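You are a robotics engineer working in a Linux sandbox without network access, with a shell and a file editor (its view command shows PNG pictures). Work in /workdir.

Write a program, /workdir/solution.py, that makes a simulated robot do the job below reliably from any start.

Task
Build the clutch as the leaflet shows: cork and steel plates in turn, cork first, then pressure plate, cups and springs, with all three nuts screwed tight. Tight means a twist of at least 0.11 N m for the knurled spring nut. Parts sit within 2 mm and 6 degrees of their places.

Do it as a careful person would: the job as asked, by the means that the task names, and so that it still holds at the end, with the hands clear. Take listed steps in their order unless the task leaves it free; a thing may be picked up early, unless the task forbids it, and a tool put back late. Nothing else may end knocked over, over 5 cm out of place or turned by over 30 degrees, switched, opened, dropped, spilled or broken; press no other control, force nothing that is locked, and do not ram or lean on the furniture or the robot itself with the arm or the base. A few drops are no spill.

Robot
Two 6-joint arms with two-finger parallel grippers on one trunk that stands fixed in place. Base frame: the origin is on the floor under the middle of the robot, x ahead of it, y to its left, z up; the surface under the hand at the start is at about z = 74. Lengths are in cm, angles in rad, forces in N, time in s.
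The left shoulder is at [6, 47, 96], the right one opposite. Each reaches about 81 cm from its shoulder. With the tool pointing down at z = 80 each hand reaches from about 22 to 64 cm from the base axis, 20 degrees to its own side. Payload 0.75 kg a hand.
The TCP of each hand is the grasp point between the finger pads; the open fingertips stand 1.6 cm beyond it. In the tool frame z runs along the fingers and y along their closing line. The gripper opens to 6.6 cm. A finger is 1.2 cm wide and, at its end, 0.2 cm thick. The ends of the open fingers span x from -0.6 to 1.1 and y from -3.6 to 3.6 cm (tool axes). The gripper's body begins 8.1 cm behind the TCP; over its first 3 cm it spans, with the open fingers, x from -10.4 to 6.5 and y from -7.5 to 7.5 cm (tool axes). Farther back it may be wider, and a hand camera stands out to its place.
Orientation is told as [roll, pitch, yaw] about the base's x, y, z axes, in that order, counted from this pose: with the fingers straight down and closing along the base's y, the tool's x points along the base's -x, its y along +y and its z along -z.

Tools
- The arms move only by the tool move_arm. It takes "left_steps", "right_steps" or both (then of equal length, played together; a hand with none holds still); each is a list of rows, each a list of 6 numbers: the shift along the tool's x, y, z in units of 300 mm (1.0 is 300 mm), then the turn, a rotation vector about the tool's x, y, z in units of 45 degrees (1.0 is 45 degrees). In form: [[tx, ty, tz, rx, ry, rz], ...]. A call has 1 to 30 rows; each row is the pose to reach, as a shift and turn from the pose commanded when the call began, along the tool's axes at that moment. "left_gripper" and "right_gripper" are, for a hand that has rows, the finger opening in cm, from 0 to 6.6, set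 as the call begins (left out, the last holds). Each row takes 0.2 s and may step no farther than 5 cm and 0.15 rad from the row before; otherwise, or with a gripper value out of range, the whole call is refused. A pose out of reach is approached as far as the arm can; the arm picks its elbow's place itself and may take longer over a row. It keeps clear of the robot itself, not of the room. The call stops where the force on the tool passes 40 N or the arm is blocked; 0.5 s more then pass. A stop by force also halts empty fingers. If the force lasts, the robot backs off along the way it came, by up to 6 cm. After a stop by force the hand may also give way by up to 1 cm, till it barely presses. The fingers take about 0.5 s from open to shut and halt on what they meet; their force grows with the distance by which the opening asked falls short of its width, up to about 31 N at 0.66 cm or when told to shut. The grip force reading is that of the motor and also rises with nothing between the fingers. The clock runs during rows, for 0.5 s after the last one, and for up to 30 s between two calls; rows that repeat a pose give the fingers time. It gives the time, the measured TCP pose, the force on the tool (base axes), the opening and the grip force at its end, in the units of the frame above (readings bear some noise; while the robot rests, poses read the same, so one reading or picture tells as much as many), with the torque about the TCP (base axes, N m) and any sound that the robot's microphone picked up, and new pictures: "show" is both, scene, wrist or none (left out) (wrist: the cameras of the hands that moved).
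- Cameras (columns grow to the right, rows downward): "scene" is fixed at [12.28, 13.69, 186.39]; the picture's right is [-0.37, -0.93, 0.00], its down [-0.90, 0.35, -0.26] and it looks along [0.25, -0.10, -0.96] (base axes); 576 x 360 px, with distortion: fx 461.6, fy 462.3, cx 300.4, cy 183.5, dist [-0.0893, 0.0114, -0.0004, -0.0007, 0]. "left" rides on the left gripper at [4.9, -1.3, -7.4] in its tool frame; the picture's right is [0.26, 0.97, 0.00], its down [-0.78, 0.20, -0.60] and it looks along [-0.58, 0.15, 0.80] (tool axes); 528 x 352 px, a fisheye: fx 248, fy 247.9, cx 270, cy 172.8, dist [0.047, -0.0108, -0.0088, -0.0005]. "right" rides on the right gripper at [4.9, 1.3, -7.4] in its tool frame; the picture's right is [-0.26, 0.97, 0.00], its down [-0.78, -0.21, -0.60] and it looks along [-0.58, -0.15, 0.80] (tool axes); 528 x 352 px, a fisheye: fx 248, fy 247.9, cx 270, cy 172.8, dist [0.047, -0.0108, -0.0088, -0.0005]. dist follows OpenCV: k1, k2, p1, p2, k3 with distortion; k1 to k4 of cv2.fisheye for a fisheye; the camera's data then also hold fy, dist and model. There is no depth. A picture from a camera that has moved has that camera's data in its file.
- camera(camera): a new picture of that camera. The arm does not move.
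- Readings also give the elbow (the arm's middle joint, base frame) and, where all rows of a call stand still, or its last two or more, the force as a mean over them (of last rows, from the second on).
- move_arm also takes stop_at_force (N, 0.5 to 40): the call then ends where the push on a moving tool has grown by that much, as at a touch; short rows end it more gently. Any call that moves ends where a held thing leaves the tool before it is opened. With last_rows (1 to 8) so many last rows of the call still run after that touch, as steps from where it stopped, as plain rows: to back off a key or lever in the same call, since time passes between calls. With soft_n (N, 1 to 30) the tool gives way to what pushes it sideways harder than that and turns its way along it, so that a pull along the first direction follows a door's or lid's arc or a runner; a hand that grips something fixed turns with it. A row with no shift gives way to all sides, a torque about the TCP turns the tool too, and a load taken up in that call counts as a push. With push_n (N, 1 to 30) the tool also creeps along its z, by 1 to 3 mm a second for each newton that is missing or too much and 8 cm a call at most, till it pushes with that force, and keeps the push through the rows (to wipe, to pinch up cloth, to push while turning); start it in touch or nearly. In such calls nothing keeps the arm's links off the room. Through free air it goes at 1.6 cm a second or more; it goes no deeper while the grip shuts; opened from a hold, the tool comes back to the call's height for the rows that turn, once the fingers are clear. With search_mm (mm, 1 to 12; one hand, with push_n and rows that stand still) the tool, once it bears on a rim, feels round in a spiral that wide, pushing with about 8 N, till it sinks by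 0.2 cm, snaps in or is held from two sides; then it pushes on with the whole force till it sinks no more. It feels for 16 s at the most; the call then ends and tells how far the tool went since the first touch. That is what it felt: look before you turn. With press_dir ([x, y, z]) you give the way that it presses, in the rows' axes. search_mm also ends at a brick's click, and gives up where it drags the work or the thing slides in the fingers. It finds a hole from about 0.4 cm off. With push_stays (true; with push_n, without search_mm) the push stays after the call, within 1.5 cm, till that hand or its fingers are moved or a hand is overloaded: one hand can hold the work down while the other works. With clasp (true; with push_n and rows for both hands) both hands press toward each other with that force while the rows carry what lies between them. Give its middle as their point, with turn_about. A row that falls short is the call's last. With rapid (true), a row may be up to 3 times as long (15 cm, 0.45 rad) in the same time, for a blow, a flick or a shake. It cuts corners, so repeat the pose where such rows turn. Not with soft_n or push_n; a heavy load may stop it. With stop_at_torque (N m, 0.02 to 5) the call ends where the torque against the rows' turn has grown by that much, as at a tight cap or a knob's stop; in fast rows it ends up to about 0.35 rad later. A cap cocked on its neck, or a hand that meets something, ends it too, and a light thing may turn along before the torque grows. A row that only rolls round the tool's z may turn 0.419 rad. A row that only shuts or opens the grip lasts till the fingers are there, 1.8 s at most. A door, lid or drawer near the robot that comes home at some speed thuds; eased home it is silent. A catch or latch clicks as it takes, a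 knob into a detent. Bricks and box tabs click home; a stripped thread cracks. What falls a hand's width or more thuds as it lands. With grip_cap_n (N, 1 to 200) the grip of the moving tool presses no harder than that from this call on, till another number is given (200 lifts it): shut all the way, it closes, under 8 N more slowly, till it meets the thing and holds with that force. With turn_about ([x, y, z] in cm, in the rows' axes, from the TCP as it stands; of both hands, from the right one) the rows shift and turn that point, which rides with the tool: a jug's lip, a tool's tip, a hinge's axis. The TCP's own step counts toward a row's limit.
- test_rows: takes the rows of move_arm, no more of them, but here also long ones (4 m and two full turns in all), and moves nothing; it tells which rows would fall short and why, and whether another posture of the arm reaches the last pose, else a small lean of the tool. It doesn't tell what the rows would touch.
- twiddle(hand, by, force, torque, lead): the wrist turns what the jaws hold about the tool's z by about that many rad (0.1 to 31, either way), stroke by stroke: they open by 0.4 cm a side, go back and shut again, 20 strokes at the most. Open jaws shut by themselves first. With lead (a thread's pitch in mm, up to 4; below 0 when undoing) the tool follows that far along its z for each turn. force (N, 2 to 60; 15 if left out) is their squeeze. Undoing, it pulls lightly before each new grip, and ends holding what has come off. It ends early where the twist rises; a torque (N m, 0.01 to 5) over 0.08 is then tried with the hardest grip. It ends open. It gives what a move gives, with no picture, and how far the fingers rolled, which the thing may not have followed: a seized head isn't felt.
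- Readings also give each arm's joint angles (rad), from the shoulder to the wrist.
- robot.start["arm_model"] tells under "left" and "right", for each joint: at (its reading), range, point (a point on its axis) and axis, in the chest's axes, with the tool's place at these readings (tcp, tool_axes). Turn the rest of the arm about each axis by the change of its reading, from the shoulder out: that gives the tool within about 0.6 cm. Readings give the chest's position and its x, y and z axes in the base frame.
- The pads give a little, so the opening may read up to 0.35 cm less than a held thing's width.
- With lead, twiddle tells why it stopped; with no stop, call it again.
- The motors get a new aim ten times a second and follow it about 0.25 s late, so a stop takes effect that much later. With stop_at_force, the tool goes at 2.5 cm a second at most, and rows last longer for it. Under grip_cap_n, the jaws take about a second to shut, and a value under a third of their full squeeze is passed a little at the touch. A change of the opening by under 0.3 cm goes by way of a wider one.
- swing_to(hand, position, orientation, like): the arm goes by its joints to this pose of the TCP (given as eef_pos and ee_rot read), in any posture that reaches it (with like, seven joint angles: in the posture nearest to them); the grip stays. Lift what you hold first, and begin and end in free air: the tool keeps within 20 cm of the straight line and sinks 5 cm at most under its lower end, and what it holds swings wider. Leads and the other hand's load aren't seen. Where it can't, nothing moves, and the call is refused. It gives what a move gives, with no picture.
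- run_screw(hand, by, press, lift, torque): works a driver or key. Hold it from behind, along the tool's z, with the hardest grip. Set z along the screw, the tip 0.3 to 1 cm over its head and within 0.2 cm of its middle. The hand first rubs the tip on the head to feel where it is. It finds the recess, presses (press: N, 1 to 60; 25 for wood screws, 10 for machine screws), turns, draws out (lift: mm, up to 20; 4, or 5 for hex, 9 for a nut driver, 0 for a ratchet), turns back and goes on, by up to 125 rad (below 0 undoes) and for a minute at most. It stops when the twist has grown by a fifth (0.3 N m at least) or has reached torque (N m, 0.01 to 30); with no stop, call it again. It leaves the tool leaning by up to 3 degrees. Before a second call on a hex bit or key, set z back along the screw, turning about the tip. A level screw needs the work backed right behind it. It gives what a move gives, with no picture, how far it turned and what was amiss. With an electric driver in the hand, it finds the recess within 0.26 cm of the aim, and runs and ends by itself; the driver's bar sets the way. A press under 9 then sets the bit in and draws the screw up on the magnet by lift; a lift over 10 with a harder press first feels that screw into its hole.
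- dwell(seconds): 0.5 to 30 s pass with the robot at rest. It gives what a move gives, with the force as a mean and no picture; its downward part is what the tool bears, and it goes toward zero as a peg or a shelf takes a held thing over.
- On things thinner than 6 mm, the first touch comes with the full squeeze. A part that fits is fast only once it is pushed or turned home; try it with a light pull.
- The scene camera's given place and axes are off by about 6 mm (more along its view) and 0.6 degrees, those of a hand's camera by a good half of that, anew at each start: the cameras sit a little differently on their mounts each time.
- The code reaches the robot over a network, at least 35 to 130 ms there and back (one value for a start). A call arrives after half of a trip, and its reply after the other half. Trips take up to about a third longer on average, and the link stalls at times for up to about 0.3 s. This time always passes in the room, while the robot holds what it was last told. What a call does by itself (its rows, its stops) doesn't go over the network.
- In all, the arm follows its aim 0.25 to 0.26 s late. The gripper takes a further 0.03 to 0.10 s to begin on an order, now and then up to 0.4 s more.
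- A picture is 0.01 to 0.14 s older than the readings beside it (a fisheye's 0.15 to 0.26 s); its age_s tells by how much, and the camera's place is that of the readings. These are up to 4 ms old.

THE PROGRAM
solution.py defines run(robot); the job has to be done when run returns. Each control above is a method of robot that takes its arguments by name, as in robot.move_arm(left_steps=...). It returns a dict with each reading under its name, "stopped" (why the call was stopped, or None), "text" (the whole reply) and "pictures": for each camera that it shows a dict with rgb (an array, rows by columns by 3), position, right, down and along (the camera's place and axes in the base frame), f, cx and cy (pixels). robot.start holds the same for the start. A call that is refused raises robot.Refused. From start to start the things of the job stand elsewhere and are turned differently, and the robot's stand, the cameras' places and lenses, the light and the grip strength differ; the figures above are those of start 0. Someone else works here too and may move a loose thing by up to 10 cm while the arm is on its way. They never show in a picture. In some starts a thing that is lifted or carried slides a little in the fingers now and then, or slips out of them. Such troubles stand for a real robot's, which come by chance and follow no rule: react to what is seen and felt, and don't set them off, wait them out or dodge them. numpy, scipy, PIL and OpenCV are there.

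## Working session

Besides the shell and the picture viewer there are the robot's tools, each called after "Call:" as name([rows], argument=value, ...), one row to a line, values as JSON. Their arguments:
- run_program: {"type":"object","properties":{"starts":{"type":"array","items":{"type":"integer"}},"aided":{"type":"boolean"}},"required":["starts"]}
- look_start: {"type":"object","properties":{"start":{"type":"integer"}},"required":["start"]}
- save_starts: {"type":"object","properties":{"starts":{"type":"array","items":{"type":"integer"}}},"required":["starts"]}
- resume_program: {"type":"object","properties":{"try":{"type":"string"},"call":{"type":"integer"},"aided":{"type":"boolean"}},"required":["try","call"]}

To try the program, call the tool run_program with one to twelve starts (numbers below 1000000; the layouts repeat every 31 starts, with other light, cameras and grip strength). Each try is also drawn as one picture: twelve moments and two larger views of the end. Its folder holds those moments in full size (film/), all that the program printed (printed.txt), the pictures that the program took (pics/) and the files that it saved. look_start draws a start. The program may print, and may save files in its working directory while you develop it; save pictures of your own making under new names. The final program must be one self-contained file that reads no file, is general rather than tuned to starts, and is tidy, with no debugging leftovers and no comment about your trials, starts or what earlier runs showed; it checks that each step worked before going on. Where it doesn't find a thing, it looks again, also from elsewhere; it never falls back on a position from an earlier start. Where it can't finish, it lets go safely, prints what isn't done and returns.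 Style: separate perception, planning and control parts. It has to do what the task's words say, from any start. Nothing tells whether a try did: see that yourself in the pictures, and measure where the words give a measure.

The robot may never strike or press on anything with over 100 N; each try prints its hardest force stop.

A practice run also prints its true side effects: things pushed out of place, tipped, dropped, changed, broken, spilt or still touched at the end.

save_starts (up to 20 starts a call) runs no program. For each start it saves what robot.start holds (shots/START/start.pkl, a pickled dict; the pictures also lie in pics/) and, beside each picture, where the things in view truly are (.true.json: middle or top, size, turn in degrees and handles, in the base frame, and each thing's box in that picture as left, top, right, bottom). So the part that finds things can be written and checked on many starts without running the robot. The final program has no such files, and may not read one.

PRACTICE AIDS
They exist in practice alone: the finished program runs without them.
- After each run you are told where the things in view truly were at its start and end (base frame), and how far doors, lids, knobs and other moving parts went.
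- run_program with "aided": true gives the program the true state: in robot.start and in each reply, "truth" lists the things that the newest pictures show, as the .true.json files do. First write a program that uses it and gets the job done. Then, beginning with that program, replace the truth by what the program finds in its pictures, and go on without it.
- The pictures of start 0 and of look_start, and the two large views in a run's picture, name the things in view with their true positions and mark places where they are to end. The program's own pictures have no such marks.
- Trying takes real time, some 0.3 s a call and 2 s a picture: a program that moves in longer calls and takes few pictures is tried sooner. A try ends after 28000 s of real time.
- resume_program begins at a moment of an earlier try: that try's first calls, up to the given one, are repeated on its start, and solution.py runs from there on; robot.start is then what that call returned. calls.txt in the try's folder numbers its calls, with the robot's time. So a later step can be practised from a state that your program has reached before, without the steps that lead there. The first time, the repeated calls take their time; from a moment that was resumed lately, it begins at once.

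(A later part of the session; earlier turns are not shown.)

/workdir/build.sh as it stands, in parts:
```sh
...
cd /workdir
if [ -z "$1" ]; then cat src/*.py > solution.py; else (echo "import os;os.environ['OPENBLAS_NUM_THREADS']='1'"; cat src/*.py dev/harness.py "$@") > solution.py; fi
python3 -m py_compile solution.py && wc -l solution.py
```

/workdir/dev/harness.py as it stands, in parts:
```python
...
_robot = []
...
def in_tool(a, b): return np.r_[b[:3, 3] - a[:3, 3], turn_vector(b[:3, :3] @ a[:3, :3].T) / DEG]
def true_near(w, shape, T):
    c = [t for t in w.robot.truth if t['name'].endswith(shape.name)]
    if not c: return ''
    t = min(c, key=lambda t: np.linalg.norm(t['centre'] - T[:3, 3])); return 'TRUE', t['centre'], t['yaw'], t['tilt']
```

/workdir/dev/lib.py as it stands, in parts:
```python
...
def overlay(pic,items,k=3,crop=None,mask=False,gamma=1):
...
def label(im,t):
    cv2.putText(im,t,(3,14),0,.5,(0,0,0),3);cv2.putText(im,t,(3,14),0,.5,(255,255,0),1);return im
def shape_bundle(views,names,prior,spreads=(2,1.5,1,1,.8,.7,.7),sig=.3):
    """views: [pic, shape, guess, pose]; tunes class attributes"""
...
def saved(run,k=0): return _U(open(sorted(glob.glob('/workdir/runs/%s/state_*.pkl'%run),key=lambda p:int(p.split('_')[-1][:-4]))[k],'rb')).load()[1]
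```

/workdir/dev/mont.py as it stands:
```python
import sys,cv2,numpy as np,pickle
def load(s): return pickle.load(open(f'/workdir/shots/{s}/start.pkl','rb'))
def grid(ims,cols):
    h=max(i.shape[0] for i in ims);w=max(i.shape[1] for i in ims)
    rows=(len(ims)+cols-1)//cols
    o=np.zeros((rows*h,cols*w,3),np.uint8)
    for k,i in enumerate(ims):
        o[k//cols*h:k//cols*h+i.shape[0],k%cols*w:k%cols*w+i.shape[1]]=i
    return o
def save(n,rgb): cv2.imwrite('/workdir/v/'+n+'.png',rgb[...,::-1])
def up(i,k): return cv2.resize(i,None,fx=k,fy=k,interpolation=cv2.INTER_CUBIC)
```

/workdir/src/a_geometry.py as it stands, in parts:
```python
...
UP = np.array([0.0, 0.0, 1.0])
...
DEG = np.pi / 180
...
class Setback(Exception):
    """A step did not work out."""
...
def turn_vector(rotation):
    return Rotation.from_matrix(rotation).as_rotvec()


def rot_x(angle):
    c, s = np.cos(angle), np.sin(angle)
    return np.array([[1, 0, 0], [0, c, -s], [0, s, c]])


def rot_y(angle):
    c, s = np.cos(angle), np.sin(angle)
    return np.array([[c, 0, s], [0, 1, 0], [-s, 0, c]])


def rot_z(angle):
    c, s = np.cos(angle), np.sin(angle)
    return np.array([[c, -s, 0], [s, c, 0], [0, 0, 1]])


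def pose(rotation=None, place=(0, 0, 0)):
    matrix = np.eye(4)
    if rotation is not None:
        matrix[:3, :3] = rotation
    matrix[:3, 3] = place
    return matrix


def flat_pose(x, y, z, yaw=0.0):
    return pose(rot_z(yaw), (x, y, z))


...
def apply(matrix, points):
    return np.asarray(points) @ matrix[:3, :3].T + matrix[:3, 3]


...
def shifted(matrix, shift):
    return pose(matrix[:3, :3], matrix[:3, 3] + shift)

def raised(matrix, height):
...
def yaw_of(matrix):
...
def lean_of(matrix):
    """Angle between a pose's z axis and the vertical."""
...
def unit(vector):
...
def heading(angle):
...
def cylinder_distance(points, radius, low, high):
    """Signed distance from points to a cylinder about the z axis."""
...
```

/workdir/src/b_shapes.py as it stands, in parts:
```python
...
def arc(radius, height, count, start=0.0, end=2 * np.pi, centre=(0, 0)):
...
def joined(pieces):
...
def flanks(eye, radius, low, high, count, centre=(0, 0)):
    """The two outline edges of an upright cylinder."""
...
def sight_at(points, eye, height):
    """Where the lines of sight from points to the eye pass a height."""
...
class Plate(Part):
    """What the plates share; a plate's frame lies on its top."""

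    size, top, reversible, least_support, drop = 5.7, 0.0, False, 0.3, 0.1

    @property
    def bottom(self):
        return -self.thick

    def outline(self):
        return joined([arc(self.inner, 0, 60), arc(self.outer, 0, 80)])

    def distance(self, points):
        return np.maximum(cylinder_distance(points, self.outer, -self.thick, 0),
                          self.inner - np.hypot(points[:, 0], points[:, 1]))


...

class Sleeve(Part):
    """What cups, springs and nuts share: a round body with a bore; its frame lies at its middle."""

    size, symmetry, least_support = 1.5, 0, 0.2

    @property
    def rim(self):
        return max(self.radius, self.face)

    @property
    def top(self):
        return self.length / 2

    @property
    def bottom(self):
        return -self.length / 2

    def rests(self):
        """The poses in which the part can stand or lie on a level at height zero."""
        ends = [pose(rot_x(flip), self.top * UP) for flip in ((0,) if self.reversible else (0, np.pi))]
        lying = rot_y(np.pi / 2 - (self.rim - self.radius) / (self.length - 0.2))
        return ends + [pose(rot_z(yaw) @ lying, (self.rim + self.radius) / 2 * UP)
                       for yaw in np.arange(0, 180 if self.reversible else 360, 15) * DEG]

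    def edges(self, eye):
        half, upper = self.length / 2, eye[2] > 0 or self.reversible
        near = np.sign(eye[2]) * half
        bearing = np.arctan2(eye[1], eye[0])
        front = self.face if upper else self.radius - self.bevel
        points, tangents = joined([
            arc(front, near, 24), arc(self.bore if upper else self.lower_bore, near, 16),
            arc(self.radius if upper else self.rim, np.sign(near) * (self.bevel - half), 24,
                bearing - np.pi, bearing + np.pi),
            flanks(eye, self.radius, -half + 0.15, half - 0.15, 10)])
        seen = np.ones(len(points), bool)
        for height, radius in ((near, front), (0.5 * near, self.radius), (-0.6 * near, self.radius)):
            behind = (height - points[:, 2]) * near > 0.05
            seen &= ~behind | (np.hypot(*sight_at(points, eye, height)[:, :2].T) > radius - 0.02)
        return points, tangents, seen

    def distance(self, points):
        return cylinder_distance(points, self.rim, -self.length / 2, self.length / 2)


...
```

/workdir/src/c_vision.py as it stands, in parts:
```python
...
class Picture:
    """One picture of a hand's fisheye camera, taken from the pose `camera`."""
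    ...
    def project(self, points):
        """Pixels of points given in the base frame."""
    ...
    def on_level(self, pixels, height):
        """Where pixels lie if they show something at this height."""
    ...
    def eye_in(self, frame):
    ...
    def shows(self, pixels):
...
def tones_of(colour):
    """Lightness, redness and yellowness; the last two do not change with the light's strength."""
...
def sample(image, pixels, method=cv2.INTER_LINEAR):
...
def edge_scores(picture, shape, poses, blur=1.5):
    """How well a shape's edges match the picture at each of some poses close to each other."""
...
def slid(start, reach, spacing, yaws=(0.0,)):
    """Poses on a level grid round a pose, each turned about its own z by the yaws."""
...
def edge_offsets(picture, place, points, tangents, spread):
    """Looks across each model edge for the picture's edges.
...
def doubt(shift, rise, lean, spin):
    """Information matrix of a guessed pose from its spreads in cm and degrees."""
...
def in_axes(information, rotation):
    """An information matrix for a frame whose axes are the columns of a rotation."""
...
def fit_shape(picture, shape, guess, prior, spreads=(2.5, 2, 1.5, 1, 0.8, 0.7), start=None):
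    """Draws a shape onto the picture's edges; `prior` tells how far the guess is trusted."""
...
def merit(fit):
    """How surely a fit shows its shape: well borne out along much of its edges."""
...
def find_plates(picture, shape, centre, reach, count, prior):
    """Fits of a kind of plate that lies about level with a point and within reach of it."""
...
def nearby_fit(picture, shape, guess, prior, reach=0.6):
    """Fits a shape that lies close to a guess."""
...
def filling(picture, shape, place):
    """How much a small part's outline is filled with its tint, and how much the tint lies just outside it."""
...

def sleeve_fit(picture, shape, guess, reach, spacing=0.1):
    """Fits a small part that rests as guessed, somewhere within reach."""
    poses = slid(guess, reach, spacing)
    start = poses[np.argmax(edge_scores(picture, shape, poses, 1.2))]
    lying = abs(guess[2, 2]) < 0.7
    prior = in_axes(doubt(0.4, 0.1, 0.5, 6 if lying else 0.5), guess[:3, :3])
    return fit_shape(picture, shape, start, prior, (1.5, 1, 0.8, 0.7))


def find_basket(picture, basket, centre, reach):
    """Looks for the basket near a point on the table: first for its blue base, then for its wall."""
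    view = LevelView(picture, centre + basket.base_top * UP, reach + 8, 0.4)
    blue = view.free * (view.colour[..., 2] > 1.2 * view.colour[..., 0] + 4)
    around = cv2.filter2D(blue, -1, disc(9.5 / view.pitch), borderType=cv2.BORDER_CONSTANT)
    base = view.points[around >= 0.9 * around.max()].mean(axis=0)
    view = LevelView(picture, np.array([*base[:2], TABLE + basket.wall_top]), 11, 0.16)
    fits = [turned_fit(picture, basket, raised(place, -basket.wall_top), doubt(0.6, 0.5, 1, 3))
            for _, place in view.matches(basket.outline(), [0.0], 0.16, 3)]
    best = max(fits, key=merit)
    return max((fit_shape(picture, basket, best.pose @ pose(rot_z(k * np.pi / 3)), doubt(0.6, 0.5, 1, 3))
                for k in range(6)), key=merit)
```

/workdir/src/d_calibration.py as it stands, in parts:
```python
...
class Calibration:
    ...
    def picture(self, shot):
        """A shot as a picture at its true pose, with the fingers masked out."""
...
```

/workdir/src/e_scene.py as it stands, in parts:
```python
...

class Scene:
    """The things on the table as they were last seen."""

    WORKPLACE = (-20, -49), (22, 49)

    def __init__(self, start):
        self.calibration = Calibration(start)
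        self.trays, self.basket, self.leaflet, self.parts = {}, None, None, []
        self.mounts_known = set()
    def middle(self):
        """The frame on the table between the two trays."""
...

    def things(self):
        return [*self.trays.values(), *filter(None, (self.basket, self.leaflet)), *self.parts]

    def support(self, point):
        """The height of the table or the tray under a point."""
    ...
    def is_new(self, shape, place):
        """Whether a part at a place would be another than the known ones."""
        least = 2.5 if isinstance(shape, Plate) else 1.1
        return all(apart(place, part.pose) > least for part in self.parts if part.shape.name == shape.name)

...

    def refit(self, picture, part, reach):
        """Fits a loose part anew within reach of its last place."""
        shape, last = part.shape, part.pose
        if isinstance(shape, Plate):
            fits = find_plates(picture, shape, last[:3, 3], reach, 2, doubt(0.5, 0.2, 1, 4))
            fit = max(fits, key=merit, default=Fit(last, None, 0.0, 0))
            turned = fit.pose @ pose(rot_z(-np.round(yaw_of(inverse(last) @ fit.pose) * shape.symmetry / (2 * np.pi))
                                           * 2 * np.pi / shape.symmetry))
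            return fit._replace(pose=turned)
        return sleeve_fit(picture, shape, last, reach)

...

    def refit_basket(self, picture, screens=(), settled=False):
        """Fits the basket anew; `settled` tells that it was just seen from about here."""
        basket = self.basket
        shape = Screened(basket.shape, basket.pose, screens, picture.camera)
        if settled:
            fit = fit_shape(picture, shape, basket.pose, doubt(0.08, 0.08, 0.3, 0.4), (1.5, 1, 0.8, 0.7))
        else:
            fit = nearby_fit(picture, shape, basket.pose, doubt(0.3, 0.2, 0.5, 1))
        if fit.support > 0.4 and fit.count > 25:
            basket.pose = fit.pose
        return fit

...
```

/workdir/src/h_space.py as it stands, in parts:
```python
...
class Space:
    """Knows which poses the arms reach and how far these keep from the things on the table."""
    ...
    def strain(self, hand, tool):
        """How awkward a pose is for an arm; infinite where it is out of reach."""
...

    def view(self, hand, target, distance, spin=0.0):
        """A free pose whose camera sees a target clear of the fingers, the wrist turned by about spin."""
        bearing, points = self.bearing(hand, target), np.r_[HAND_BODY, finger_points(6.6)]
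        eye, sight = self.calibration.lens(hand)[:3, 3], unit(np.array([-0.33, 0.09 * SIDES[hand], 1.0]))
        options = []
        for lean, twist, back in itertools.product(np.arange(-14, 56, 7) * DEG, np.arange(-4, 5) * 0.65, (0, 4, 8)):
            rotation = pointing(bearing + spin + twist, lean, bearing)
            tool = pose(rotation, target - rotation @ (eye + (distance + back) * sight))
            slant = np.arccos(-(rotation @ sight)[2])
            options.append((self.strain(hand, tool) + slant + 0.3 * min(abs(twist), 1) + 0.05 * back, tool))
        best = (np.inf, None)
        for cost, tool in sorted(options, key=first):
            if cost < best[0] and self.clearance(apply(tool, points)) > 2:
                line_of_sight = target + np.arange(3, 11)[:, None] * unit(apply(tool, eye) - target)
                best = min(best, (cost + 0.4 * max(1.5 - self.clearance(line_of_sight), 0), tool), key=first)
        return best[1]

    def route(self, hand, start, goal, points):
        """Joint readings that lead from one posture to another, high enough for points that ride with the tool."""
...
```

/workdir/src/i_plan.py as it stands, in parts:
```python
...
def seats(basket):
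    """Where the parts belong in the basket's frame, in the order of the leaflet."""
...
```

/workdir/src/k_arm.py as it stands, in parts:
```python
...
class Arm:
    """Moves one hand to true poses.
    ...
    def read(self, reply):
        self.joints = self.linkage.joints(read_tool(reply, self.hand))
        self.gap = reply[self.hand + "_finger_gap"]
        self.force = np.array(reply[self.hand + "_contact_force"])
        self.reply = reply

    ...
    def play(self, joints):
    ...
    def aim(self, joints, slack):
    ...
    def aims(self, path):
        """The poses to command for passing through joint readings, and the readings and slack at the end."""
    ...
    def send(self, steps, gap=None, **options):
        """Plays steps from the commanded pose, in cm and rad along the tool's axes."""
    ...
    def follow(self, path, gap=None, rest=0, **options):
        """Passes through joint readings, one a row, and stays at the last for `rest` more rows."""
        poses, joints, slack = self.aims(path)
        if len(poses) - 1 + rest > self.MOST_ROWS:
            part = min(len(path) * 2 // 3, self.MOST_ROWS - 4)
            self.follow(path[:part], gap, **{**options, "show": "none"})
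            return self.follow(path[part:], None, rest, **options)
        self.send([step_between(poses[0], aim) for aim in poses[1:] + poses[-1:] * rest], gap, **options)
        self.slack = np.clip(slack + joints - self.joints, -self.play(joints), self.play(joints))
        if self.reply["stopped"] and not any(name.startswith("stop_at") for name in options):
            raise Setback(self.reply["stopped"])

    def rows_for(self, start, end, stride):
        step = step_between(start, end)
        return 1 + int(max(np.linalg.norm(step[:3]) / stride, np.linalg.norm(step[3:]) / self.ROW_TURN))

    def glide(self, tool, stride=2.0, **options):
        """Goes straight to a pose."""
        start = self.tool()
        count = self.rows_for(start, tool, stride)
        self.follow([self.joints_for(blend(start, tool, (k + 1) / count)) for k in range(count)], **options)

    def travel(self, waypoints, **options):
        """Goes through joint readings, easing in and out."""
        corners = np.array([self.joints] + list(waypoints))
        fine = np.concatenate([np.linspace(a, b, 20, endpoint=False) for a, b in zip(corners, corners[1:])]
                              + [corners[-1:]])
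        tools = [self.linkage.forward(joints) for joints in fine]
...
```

View /workdir/v/a.png

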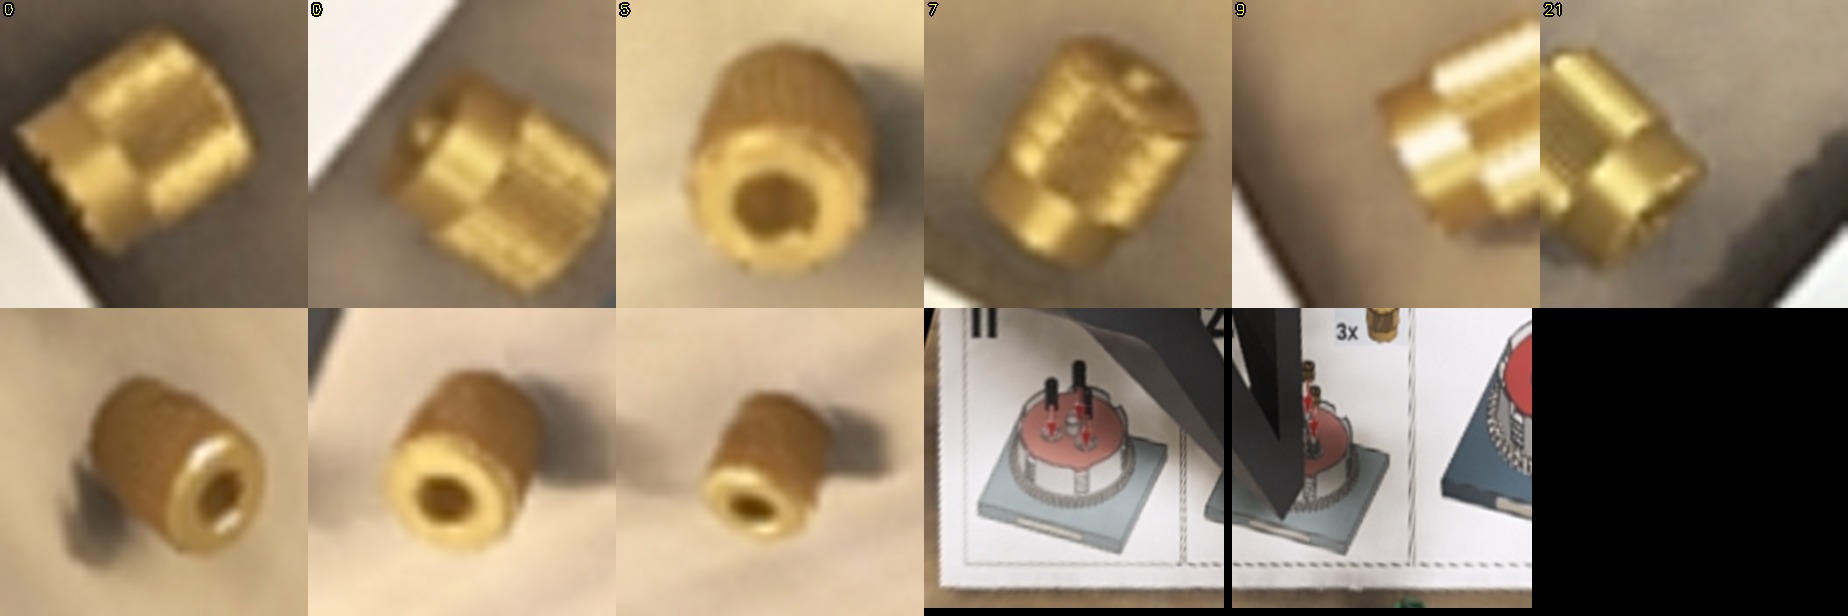

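```bash
cd /workdir
python3 - <<'E'
p='src/b_shapes.py';s=open(p).read()
a=s.index("class Sleeve(Part):")
s=s[:a]+'''class Sleeve(Part):
    """What cups, springs and nuts share: a round body with a bore; its frame lies at its middle.

    profile() gives the barrels (radius, low, high) that make the body and the circles (radius, height)
    that show on its outside; `tint` is the range of its redness and yellowness.
    """

    size, symmetry, least_support = 1.5, 0, 0.2

    @property
    def top(self):
        return self.length / 2

    @property
    def bottom(self):
        return -self.length / 2

    def rests(self):
        """The poses in which the part can stand or lie on a level at height zero."""
        ends = [pose(rot_x(flip), self.top * UP) for flip in ((0,) if self.reversible else (0, np.pi))]
        lying = rot_y(np.pi / 2 - (self.rim - self.radius) / (self.length - 0.2))
        return ends + [pose(rot_z(yaw) @ lying, (self.rim + self.radius) / 2 * UP)
                       for yaw in np.arange(0, 180 if self.reversible else 360, 15) * DEG]

    def edges(self, eye):
        barrels, circles = self.profile()
        bearing = np.arctan2(eye[1], eye[0])
        points, tangents = joined([arc(radius, height, 28, bearing, bearing + 2 * np.pi) for radius, height in circles] + [
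            flanks(eye, radius, low + 0.1, high - 0.1, int(6 * (high - low))) for radius, low, high in barrels
            if high - low > 0.4])
        probes = points[:, None] + np.arange(0.35, 1.8, 0.15)[:, None] ** 2 * unit(eye - points)[:, None]
        seen = np.min([cylinder_distance(probes, *barrel) for barrel in barrels], axis=(0, 2)) > -0.015
        upper = eye[2] > 0
        end, bore = (self.top, self.bore) if upper else (self.bottom, self.lower_bore)
        mouth = arc(bore, end, 24)
        hole = arc(self.lower_bore if upper else self.bore, -end + self.floor, 16)
        return joined([(points, tangents, seen), (*mouth, np.full(24, abs(eye[2]) > 0.25 * np.linalg.norm(eye))),
                       (*hole, np.hypot(*sight_at(hole[0], eye, end)[:, :2].T) < bore - 0.1)])

    def distance(self, points):
        return cylinder_distance(points, self.rim, self.bottom, self.top)


class Cup(Sleeve):
    """A grey cup with a flange at its top and a hole in its floor."""

    name, reversible = "spring cup", False
    radius, rim, length, bore, lower_bore, bevel, flange, floor = 0.8, 1.045, 2.0, 0.75, 0.35, 0.08, 0.15, 0.12
    grip, drop = 0.1, 0.8
    tint = (-0.15, -0.12), (0.06, 0.1)

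    def profile(self):
        return ([(self.radius, self.bottom + self.bevel, self.top), (self.rim, self.top - self.flange, self.top)],
                [(self.rim, self.top - 0.01), (self.radius - self.bevel, self.bottom)])


class Spring(Sleeve):
    """A green coil."""

    name, reversible = "spring", True
    radius, rim, length, bore, lower_bore, bevel, floor = 0.62, 0.62, 3.0, 0.45, 0.45, 0.06, 0.0
    grip, drop = 0.45, 1.3
    tint = (-2.0, 0.05), (-0.25, 0.7)

    def profile(self):
        high = self.top - self.bevel
        return [(self.radius, -high, high)], [(self.radius, high), (self.radius, -high)]


class Nut(Sleeve):
    """A brass nut: a knurled barrel over a plain collar."""

    name, reversible = "nut", False
    radius, rim, length, bore, lower_bore, bevel, floor = 0.744, 0.744, 1.6, 0.35, 0.35, 0.1, 0.0
    collar, shoulder = 0.65, -0.27
    grip, drop = 0.45, 0.0
    tint = (0.1, 0.52), (0.55, 2.0)

    def profile(self):
        face = self.radius - self.bevel
        return ([(self.radius, self.shoulder, self.top - self.bevel), (self.collar, self.bottom, self.top)],
                [(face, self.top), (self.radius, self.shoulder), (self.collar, self.bottom)])


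'''
open(p,'w').write(s)
E
cd dev; cat > w6.py <<'E'
from lib import *
import time
ims=[];ALL=[]
def around(pic,shape,P):
    pts,tan,seen=shape.edges(pic.eye_in(P));u=pic.project(apply(P,pts));seen&=pic.shows(u)
    if seen.sum()<8: return 0
    b=edge_offsets(pic,P,pts[seen],tan[seen],.8)[3];d=u[seen]-pic.project(P[:3,3]);a=np.arctan2(d[:,1],d[:,0])
    w=np.exp(5*np.cos(a[:,None]-np.arange(12)*np.pi/6)-5);return np.sort(b@w/(w.sum(0)+.5))[:4].mean()
def ident(sc,pic,shape,P):
    levels={sc.support(P[:3,3]+1.5*heading(a)) for a in np.arange(4)*np.pi/2}
    F=[sleeve_fit(pic,shape,flat_pose(*P[:2,3],z)@r,1.5,.15) for z in levels for r in shape.rests()]
    return [(f.support,around(pic,shape,f.pose),*filling(pic,shape,f.pose),f) for f in F]
sco=lambda s:.5*s[0]+.5*s[1]+.3*(s[2]-s[3])
for run in sys.argv[2:]:
    sc,shots,looks=saved(run)
    for shape,s,P,shot,T in looks:
        if shape.name[-3:] not in sys.argv[1]: continue
        pic=sc.calibration.picture(shot);t0=time.time();S=ident(sc,pic,shape,P)
        S.sort(key=lambda s:-sco(s));m,r,a,b,f=S[0];ALL.append((run,shape,sc,shot,S[0]))
        alt=[x for x in S if abs(abs(x[4].pose[:3,2]@f.pose[:3,2])-1)>.2 or (x[4].pose[:3,2]@f.pose[:3,2]<0 and not shape.reversible)][0]
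        im=overlay(pic,[(shape,f.pose)],2,(80,80));label(im,'%s %.0f %.2f'%(run[9:],lean_of(f.pose)/DEG,s));cv2.putText(im,'%.2f %.2f %.2f|%.2f'%(m,r,a,sco(S[0])-sco(alt)),(1,154),0,.45,(255,0,0),1);ims.append(im)
print(time.time()-t0)
save('a',grid(ims,12))
pickle.dump([(shape.name,sc.calibration.picture(sh).camera,sh,s[4].pose,s[:4]) for run,shape,sc,sh,s in ALL],open('close_%s.pkl'%sys.argv[1],'wb'))
E
python3 w6.py cupnut 020_start{0,5,7,9,17,21,27,30}
```

```text
2.4141757488250732
```

View /workdir/v/a.png

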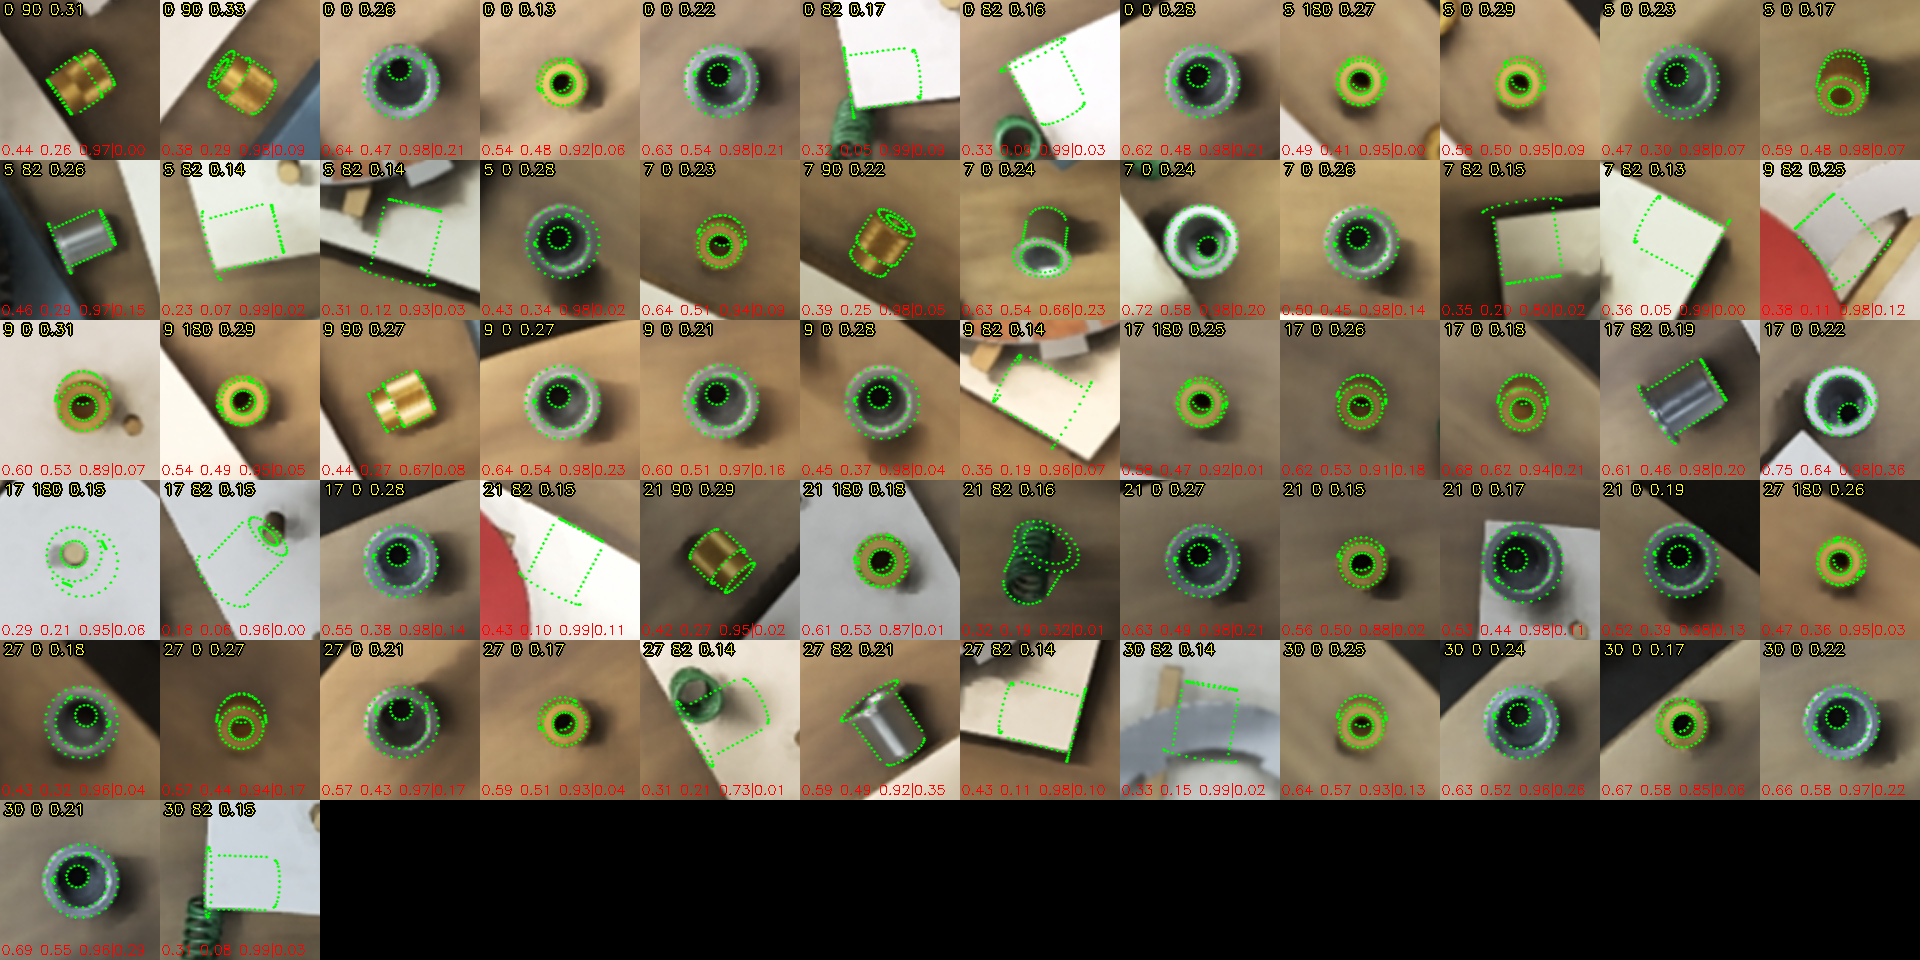

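```bash
cd /workdir/dev; python3 w6.py ing 020_start{0,5,7,9,17,21,27,30} >/dev/null; cat > w8.py <<'E'
from lib import *
D=pickle.load(open('close_cupnut.pkl','rb'))+pickle.load(open('close_ing.pkl','rb'))
for cls,names in ((Cup,['radius','rim','length','bore','lower_bore','bevel','floor']),(Nut,['radius','length','bore','bevel','collar','shoulder']),(Spring,['radius','length','bore','bevel'])):
    V=[]
    for n,cam,sh,P,s in D:
        if n!=cls.name or s[1]<.24 or s[2]<.6: continue
        if P[2,2]<-.5: P=P@pose(rot_x(np.pi))
        pic=Picture(sh.data,cam);shape=cls()
        if cls is Nut and abs(P[2,2])<.5:
            def step(z):
                e=pic.eye_in(P);b=np.arctan2(e[1],e[0]);I=[np.log(sample(pic.colour,pic.project(apply(P,arc(.68,z+d,16,b-1.1,b+1.1)[0])))[:,1]+15) for d in(-.17,.17)];return np.abs(I[0]-I[1]).mean()
            print('nut',[round(step(z),2) for z in np.arange(-.5,.51,.1)])
            if step(.27)>step(-.27): P=P@pose(rot_x(np.pi))
        V.append([pic,shape,P,P])
    # prior in shape axes: standing only differs by lean
    print(cls.name,len(V));shape_bundle(V,names,doubt(.15,.15,1.5,1),(1.2,1,.8,.7,.7),.1)
    print(np.array([v[3][2,3]-v[2][2,3] for v in V]))
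E
python3 w8.py
```

```text
spring cup 24
radius 0.709(0.006), rim 1.047(0.005), length 2.029(0.025), bore 0.723(0.004), lower_bore 0.335(0.006), bevel 0.100(0.045), floor 0.103(0.073)
[-0.02  0.05 -0.03 -0.14  0.07 -0.11  0.02  0.08  0.    0.05  0.03 -0.09  0.03  0.08 -0.08  0.01 -0.02 -0.02 -0.02 -0.04 -0.    0.08  0.04  0.05]
nut [np.float32(0.08), np.float32(0.06), np.float32(0.06), np.float32(0.05), np.float32(0.05), np.float32(0.11), np.float32(0.39), np.float32(0.45), np.float32(0.38), np.float32(0.17), np.float32(0.05)]
nut [np.float32(0.02), np.float32(0.22), np.float32(0.43), np.float32(0.44), np.float32(0.31), np.float32(0.05), np.float32(0.04), np.float32(0.05), np.float32(0.05), np.float32(0.06), np.float32(0.08)]
nut [np.float32(0.13), np.float32(0.43), np.float32(0.51), np.float32(0.42), np.float32(0.16), np.float32(0.05), np.float32(0.03), np.float32(0.04), np.float32(0.04), np.float32(0.03), np.float32(0.21)]
nut [np.float32(0.07), np.float32(0.34), np.float32(0.51), np.float32(0.52), np.float32(0.31), np.float32(0.05), np.float32(0.03), np.float32(0.02), np.float32(0.02), np.float32(0.02), np.float32(0.05)]
nut [np.float32(0.04), np.float32(0.2), np.float32(0.5), np.float32(0.53), np.float32(0.45), np.float32(0.1), np.float32(0.01), np.float32(0.02), np.float32(0.03), np.float32(0.03), np.float32(0.08)]
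nut 22
radius 0.714(0.006), length 1.562(0.016), bore 0.336(0.004), bevel 0.066(0.007), collar 0.675(0.008), shoulder -0.247(0.015)
[-0.03 -0.06 -0.   -0.14 -0.04  0.1   0.02 -0.04  0.2   0.11 -0.03  0.02  0.03  0.09 -0.01  0.09 -0.07 -0.15  0.03 -0.03  0.03  0.05]
spring 23
radius 0.617(0.003), length 3.028(0.040), bore 0.474(0.005), bevel 0.151(0.018)
[ 0.02 -0.08 -0.03  0.03  0.05 -0.02 -0.07 -0.01  0.03  0.05  0.02  0.07  0.02  0.04  0.03  0.05  0.03  0.04 -0.01  0.03  0.01  0.01 -0.17]
```

```bash
cd /workdir; python3 - <<'E'
p='src/b_shapes.py';s=open(p).read()
s=s.replace("0.8, 1.045, 2.0, 0.75, 0.35, 0.08, 0.15, 0.12","0.8, 1.045, 2.0, 0.735, 0.335, 0.08, 0.15, 0.12")
s=s.replace("0.62, 0.62, 3.0, 0.45, 0.45, 0.06, 0.0","0.62, 0.62, 3.0, 0.475, 0.475, 0.12, 0.0")
s=s.replace("0.744, 0.744, 1.6, 0.35, 0.35, 0.1, 0.0","0.73, 0.73, 1.6, 0.34, 0.34, 0.085, 0.0").replace("collar, shoulder = 0.65, -0.27","collar, shoulder = 0.665, -0.255")
s=s.replace("size, top, reversible, least_support, drop = 5.7, 0.0, False, 0.3, 0.1","size, top, reversible, drop, close_look = 5.7, 0.0, False, 0.1, 20")
s=s.replace("size, symmetry, least_support = 1.5, 0, 0.2","size, symmetry, close_look = 1.5, 0, 14")
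open(p,'w').write(s)

p='src/c_vision.py';s=open(p).read()
a=s.index("def sleeve_fit");b=s.index("def find_basket(")
s=s[:a]+'''def all_round(picture, shape, place):
    """How well the weakest third of a small part's outline is borne out."""
    points, tangents, seen = shape.edges(picture.eye_in(place))
    pixels = picture.project(apply(place, points))
    seen = seen & picture.shows(pixels)
    if seen.sum() < 15:
        return 0.0
    x, y = (pixels[seen] - picture.project(place[:3, 3])).T
    share = np.exp(5 * np.cos(np.arctan2(y, x)[:, None] - np.arange(12) * np.pi / 6) - 5)
    sectors = edge_offsets(picture, place, points[seen], tangents[seen], 0.8)[3] @ share / (share.sum(axis=0) + 0.5)
    return np.sort(sectors[share.sum(axis=0) > 1])[:4].mean()


def step_across(picture, place, radius, height):
    """How much the lightness of a round body changes across a circle on it."""
    x, y, _ = picture.eye_in(place)
    arcs = [arc(radius, height + shift, 16, np.arctan2(y, x) - 1.1, np.arctan2(y, x) + 1.1)[0] for shift in (-0.17, 0.17)]
    below, above = (tones_of(sample(picture.colour, picture.project(apply(place, points))))[:, 0] for points in arcs)
    return np.abs(above - below).mean()


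def is_lying(place):
    return abs(place[2, 2]) < 0.7


def best_slid(picture, shape, guess, reach, spacing):
    """The score and the pose of the best match of a shape within reach of a guess."""
    poses = slid(guess, reach, spacing)
    scores = edge_scores(picture, shape, poses, 1.2)
    return scores.max(), poses[np.argmax(scores)]


def resting_fit(picture, shape, start):
    """Fits a small part that rests about as given."""
    prior = in_axes(doubt(0.4, 0.12, 0.5, 6 if is_lying(start) else 0.5), start[:3, :3])
    return fit_shape(picture, shape, start, prior, (1.5, 1, 0.8, 0.7))


def is_there(picture, shape, fit):
    """Whether a fit truly shows a part."""
    if isinstance(shape, Plate):
        return merit(fit) > 0.4
    note('   there', shape.name, '%.2f %.2f %.2f' % (fit.support, all_round(picture, shape, fit.pose), filling(picture, shape, fit.pose)[0]))
    return (filling(picture, shape, fit.pose)[0] > 0.55
            and all_round(picture, shape, fit.pose) > (0.23 if isinstance(shape, Cup) else 0.1))


def find_sleeve(picture, shape, feet):
    """Fits a small part that stands or lies in any way near one of some points."""
    def worth(fit):
        inside, outside = filling(picture, shape, fit.pose)
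        return (0.5 * fit.support + 0.5 * all_round(picture, shape, fit.pose) + 0.3 * (inside - outside)
                + 0.04 * fit.pose[2, 2])

    starts = [best_slid(picture, shape, shifted(rest, foot), 1.8, 0.15) for foot in feet for rest in shape.rests()]
    starts.sort(key=lambda start: -start[0] - (not is_lying(start[1])))
    fit = max((resting_fit(picture, shape, start) for _, start in starts[:8 + 2 * len(feet)]), key=worth)
    if isinstance(shape, Nut) and is_lying(fit.pose):
        steps = [step_across(picture, fit.pose, shape.collar, side * shape.shoulder) for side in (1, -1)]
        fit = resting_fit(picture, shape, fit.pose @ pose(rot_x(np.pi * np.argmax(steps))))
    return fit


'''+s[b:]
open(p,'w').write(s)

p='src/e_scene.py';s=open(p).read()
a=s.index("    def refit(self");b=s.index("    def refit_basket")
s=s[:a]+'''    def identify(self, picture, shape, place):
        """The pose of a part that seems to be near a place, or None if it is not there."""
        if isinstance(shape, Plate):
            fits = [nearby_fit(picture, shape, place, doubt(0.5, 0.5, 3, 4), 1.0)]
            fits += find_plates(picture, shape, place[:3, 3], 1.5, 2, doubt(0.5, 0.5, 4, 4))
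            fit = max(fits, key=merit)
        else:
            levels = {self.support(place[:3, 3] + 1.5 * heading(k * np.pi / 2)) for k in range(4)}
            fit = find_sleeve(picture, shape, [picture.on_level(picture.project(place[:3, 3]), level + 1) - UP
                                               for level in levels])
        note('identify', shape.name, tell(fit.pose), '%.2f %d' % (fit.support, fit.count), true_near(shape, fit.pose))
        return fit.pose if is_there(picture, shape, fit) else None

    def refit(self, picture, part, reach):
        """The pose of a part within reach of its last place, or None if it is not there."""
        shape, last = part.shape, part.pose
        if isinstance(shape, Plate):
            fit = nearby_fit(picture, shape, last, doubt(0.5, 0.2, 1.5, 4), reach)
        else:
            height = self.support(last[:3, 3]) + (shape.rests()[-1][2, 3] if is_lying(last) else shape.top)
            guess = raised(last, height - last[2, 3]) if abs(height - last[2, 3]) < 0.5 else last
            fit = resting_fit(picture, shape, best_slid(picture, shape, guess, reach, 0.1)[1])
        note('sight', shape.name, tell(fit.pose), '%.2f %d' % (fit.support, fit.count), fit.pose[:3, 3] - last[:3, 3], true_near(shape, fit.pose))
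        return fit.pose if is_there(picture, shape, fit) else None

    def refit_held(self, picture, tool, shape, held, firm):
        """Fits a part in the fingers anew; if it was `firm` there, only clear signs show that it has slid."""
        spreads = np.array([0.25, 0.06, 0.2, 1.5 * DEG, 3 * DEG, 1.5 * DEG])
        prior, passes = in_axes(np.diag(spreads ** -2), held[:3, :3]), (2, 1.5, 1, 0.8, 0.7)
        steps = np.arange(-0.5, 0.51, 0.1)
        poses = np.array([tool @ pose(None, (x, 0, z)) @ held for x in steps for z in steps[1::2]])
        start = poses[np.argmax(edge_scores(picture, shape, poses, 1.5))]
        loose = fit_shape(picture, shape, tool @ held, prior, passes, start)
        if not firm:
            return loose
        tight = fit_shape(picture, shape, tool @ held, 12 * prior, passes[2:])
        return loose if loose.support > tight.support + 0.07 else tight

'''+s[b:]
s=s.replace('''    def things(self):''','''    def missing(self, shape):
        """How many parts of a kind are neither in the basket nor known on the table."""
        return (len(of_kind(seats(self.basket.shape), shape))
                - len(of_kind(self.parts + self.basket.shape.mounted, shape)))

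    def things(self):''')
s=s.replace('''class Scene:''','''def of_kind(things, shape):
    return [thing for thing in things if thing.shape.name == shape.name]


class Scene:''')
s=s.replace("for part in self.parts if part.shape.name == shape.name)","for part in of_kind(self.parts, shape))")
open(p,'w').write(s)

p='src/h_space.py';s=open(p).read()
s=s.replace('''def view(self, hand, target, distance, spin=0.0):
        """A free pose whose camera sees a target clear of the fingers, the wrist turned by about spin."""''','''def view(self, hand, target, distance, spin=0.0, slant=0.0):
        """A free pose whose camera sees a target clear of the fingers, at about this slant and turn of the wrist."""''')
s=s.replace('''            slant = np.arccos(-(rotation @ sight)[2])
            options.append((self.strain(hand, tool) + slant + 0.3 * min(abs(twist), 1) + 0.05 * back, tool))''','''            amiss = abs(np.arccos(-(rotation @ sight)[2]) - slant) + 0.3 * min(abs(twist), 1) + 0.05 * back
            options.append((self.strain(hand, tool) + amiss, tool))''')
s=s.replace("        return best[1]\n\n    def route","        return best\n\n    def route")
s=s.replace('''"""A free pose whose camera sees a target clear of the fingers, at about this slant and turn of the wrist."""''','''"""The cost and the pose of a free hand that sees a target, at about this turn of the wrist and slant."""''')
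open(p,'w').write(s)

p='src/k_arm.py';s=open(p).read()
s=s.replace('''        self.force = np.array(reply[self.hand + "_contact_force"])
''','''        self.torque = np.array(reply[self.hand + "_wrist_torque"])
''')
s=s.replace('''        self.slack = np.clip(slack + joints - self.joints, -self.play(joints), self.play(joints))
        if self.reply["stopped"] and not any(name.startswith("stop_at") for name in options):
            raise Setback(self.reply["stopped"])
''','''        self.slack = np.clip(slack + joints - self.joints, -self.play(joints), self.play(joints))
        self.heed_stop()

    def heed_stop(self):
        """A stop puts the aims where the joints are; any but the asked one on torque is a setback."""
        if self.reply["stopped"]:
            self.slack = self.joints - self.aim(self.joints, 0)
            if "torque grew" not in self.reply["stopped"]:
                raise Setback(self.reply["stopped"])

    def roll(self, angle, pivot, **options):
        """Turns the wrist alone, about a line along the fingers; this shakes the other joints to their aims."""
        count = 1 + int(abs(angle) / 0.4)
        self.send([np.r_[0, 0, 0, 0, 0, angle * (k + 1) / count] for k in range(count)],
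                  turn_about=[float(pivot[0]), float(pivot[1]), 0.0], **options)
        self.slack = self.slack * np.exp(-abs(angle) / 2)
        self.slack[5] = np.sign(angle) * self.PLAY[5]
        self.heed_stop()
''')
open(p,'w').write(s)

p='dev/harness.py';s=open(p).read()
s=s.replace('''def true_near(w, shape, T):
    c = [t for t in w.robot.truth if''','''def true_near(shape, T):
    c = [t for t in _robot[0].truth if''')
open(p,'w').write(s)
p='dev/lib.py';s=open(p).read()
s+='''
def note(*a): pass
def tell(T): return '%s yaw %.1f lean %.1f' % (T[:3, 3].round(2), yaw_of(T) / DEG, lean_of(T) / DEG)
def true_near(*a): return ''
def in_tool(a, b): return np.r_[b[:3, 3] - a[:3, 3], turn_vector(b[:3, :3] @ a[:3, :3].T) / DEG]
'''
open(p,'w').write(s)
E
cd dev; cat > w6.py <<'E'
from lib import *
import time
ims=[]
for run in sys.argv[1:]:
    sc,shots,looks=saved(run);o=[]
    for shape,s,P,shot,T in looks:
        pic=sc.calibration.picture(shot);t0=time.time();Q=sc.identify(pic,shape,P)
        o.append(shape.name[-3:]+('-' if Q is None else '%.0f'%(lean_of(Q)/DEG)+('T' if Q[2,3]>75.8 else '')))
    print(run,*sorted(o),'%.1f'%(time.time()-t0))
E
python3 w6.py 020_start{0,5,7,9,17,21,27,30}
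```

```text
020_start0 cup- cup- cup0 cup0 cup0 ing- ing0 ing0 ing0 nut0 nut90 nut90 0.5
020_start5 cup- cup- cup0 cup0 cup82 ing- ing0 ing0 ing0 ing0 nut0 nut0 nut0 1.0
020_start7 cup- cup- cup0 cup0 cup0 ing- ing- ing0 ing0T ing0T nut0 nut90 1.0
020_start9 cup- cup- cup0 cup0 cup0 ing0 ing0 ing90 nut0 nut0T nut90 1.5
020_start17 cup- cup- cup0 cup0 cup82 ing- ing- ing0 ing0 ing0 nut0 nut0 nut0 0.5
020_start21 cup- cup- cup0 cup0 cup0T ing- ing- ing0 ing0 ing0T nut0 nut0T nut90 0.5
020_start27 cup- cup- cup0 cup0 cup82 ing0 ing0 ing0T nut0 nut0 nut0 1.2
020_start30 cup- cup- cup0 cup0 cup0 ing- ing- ing0 ing0T ing90 nut0 nut0 1.2
```

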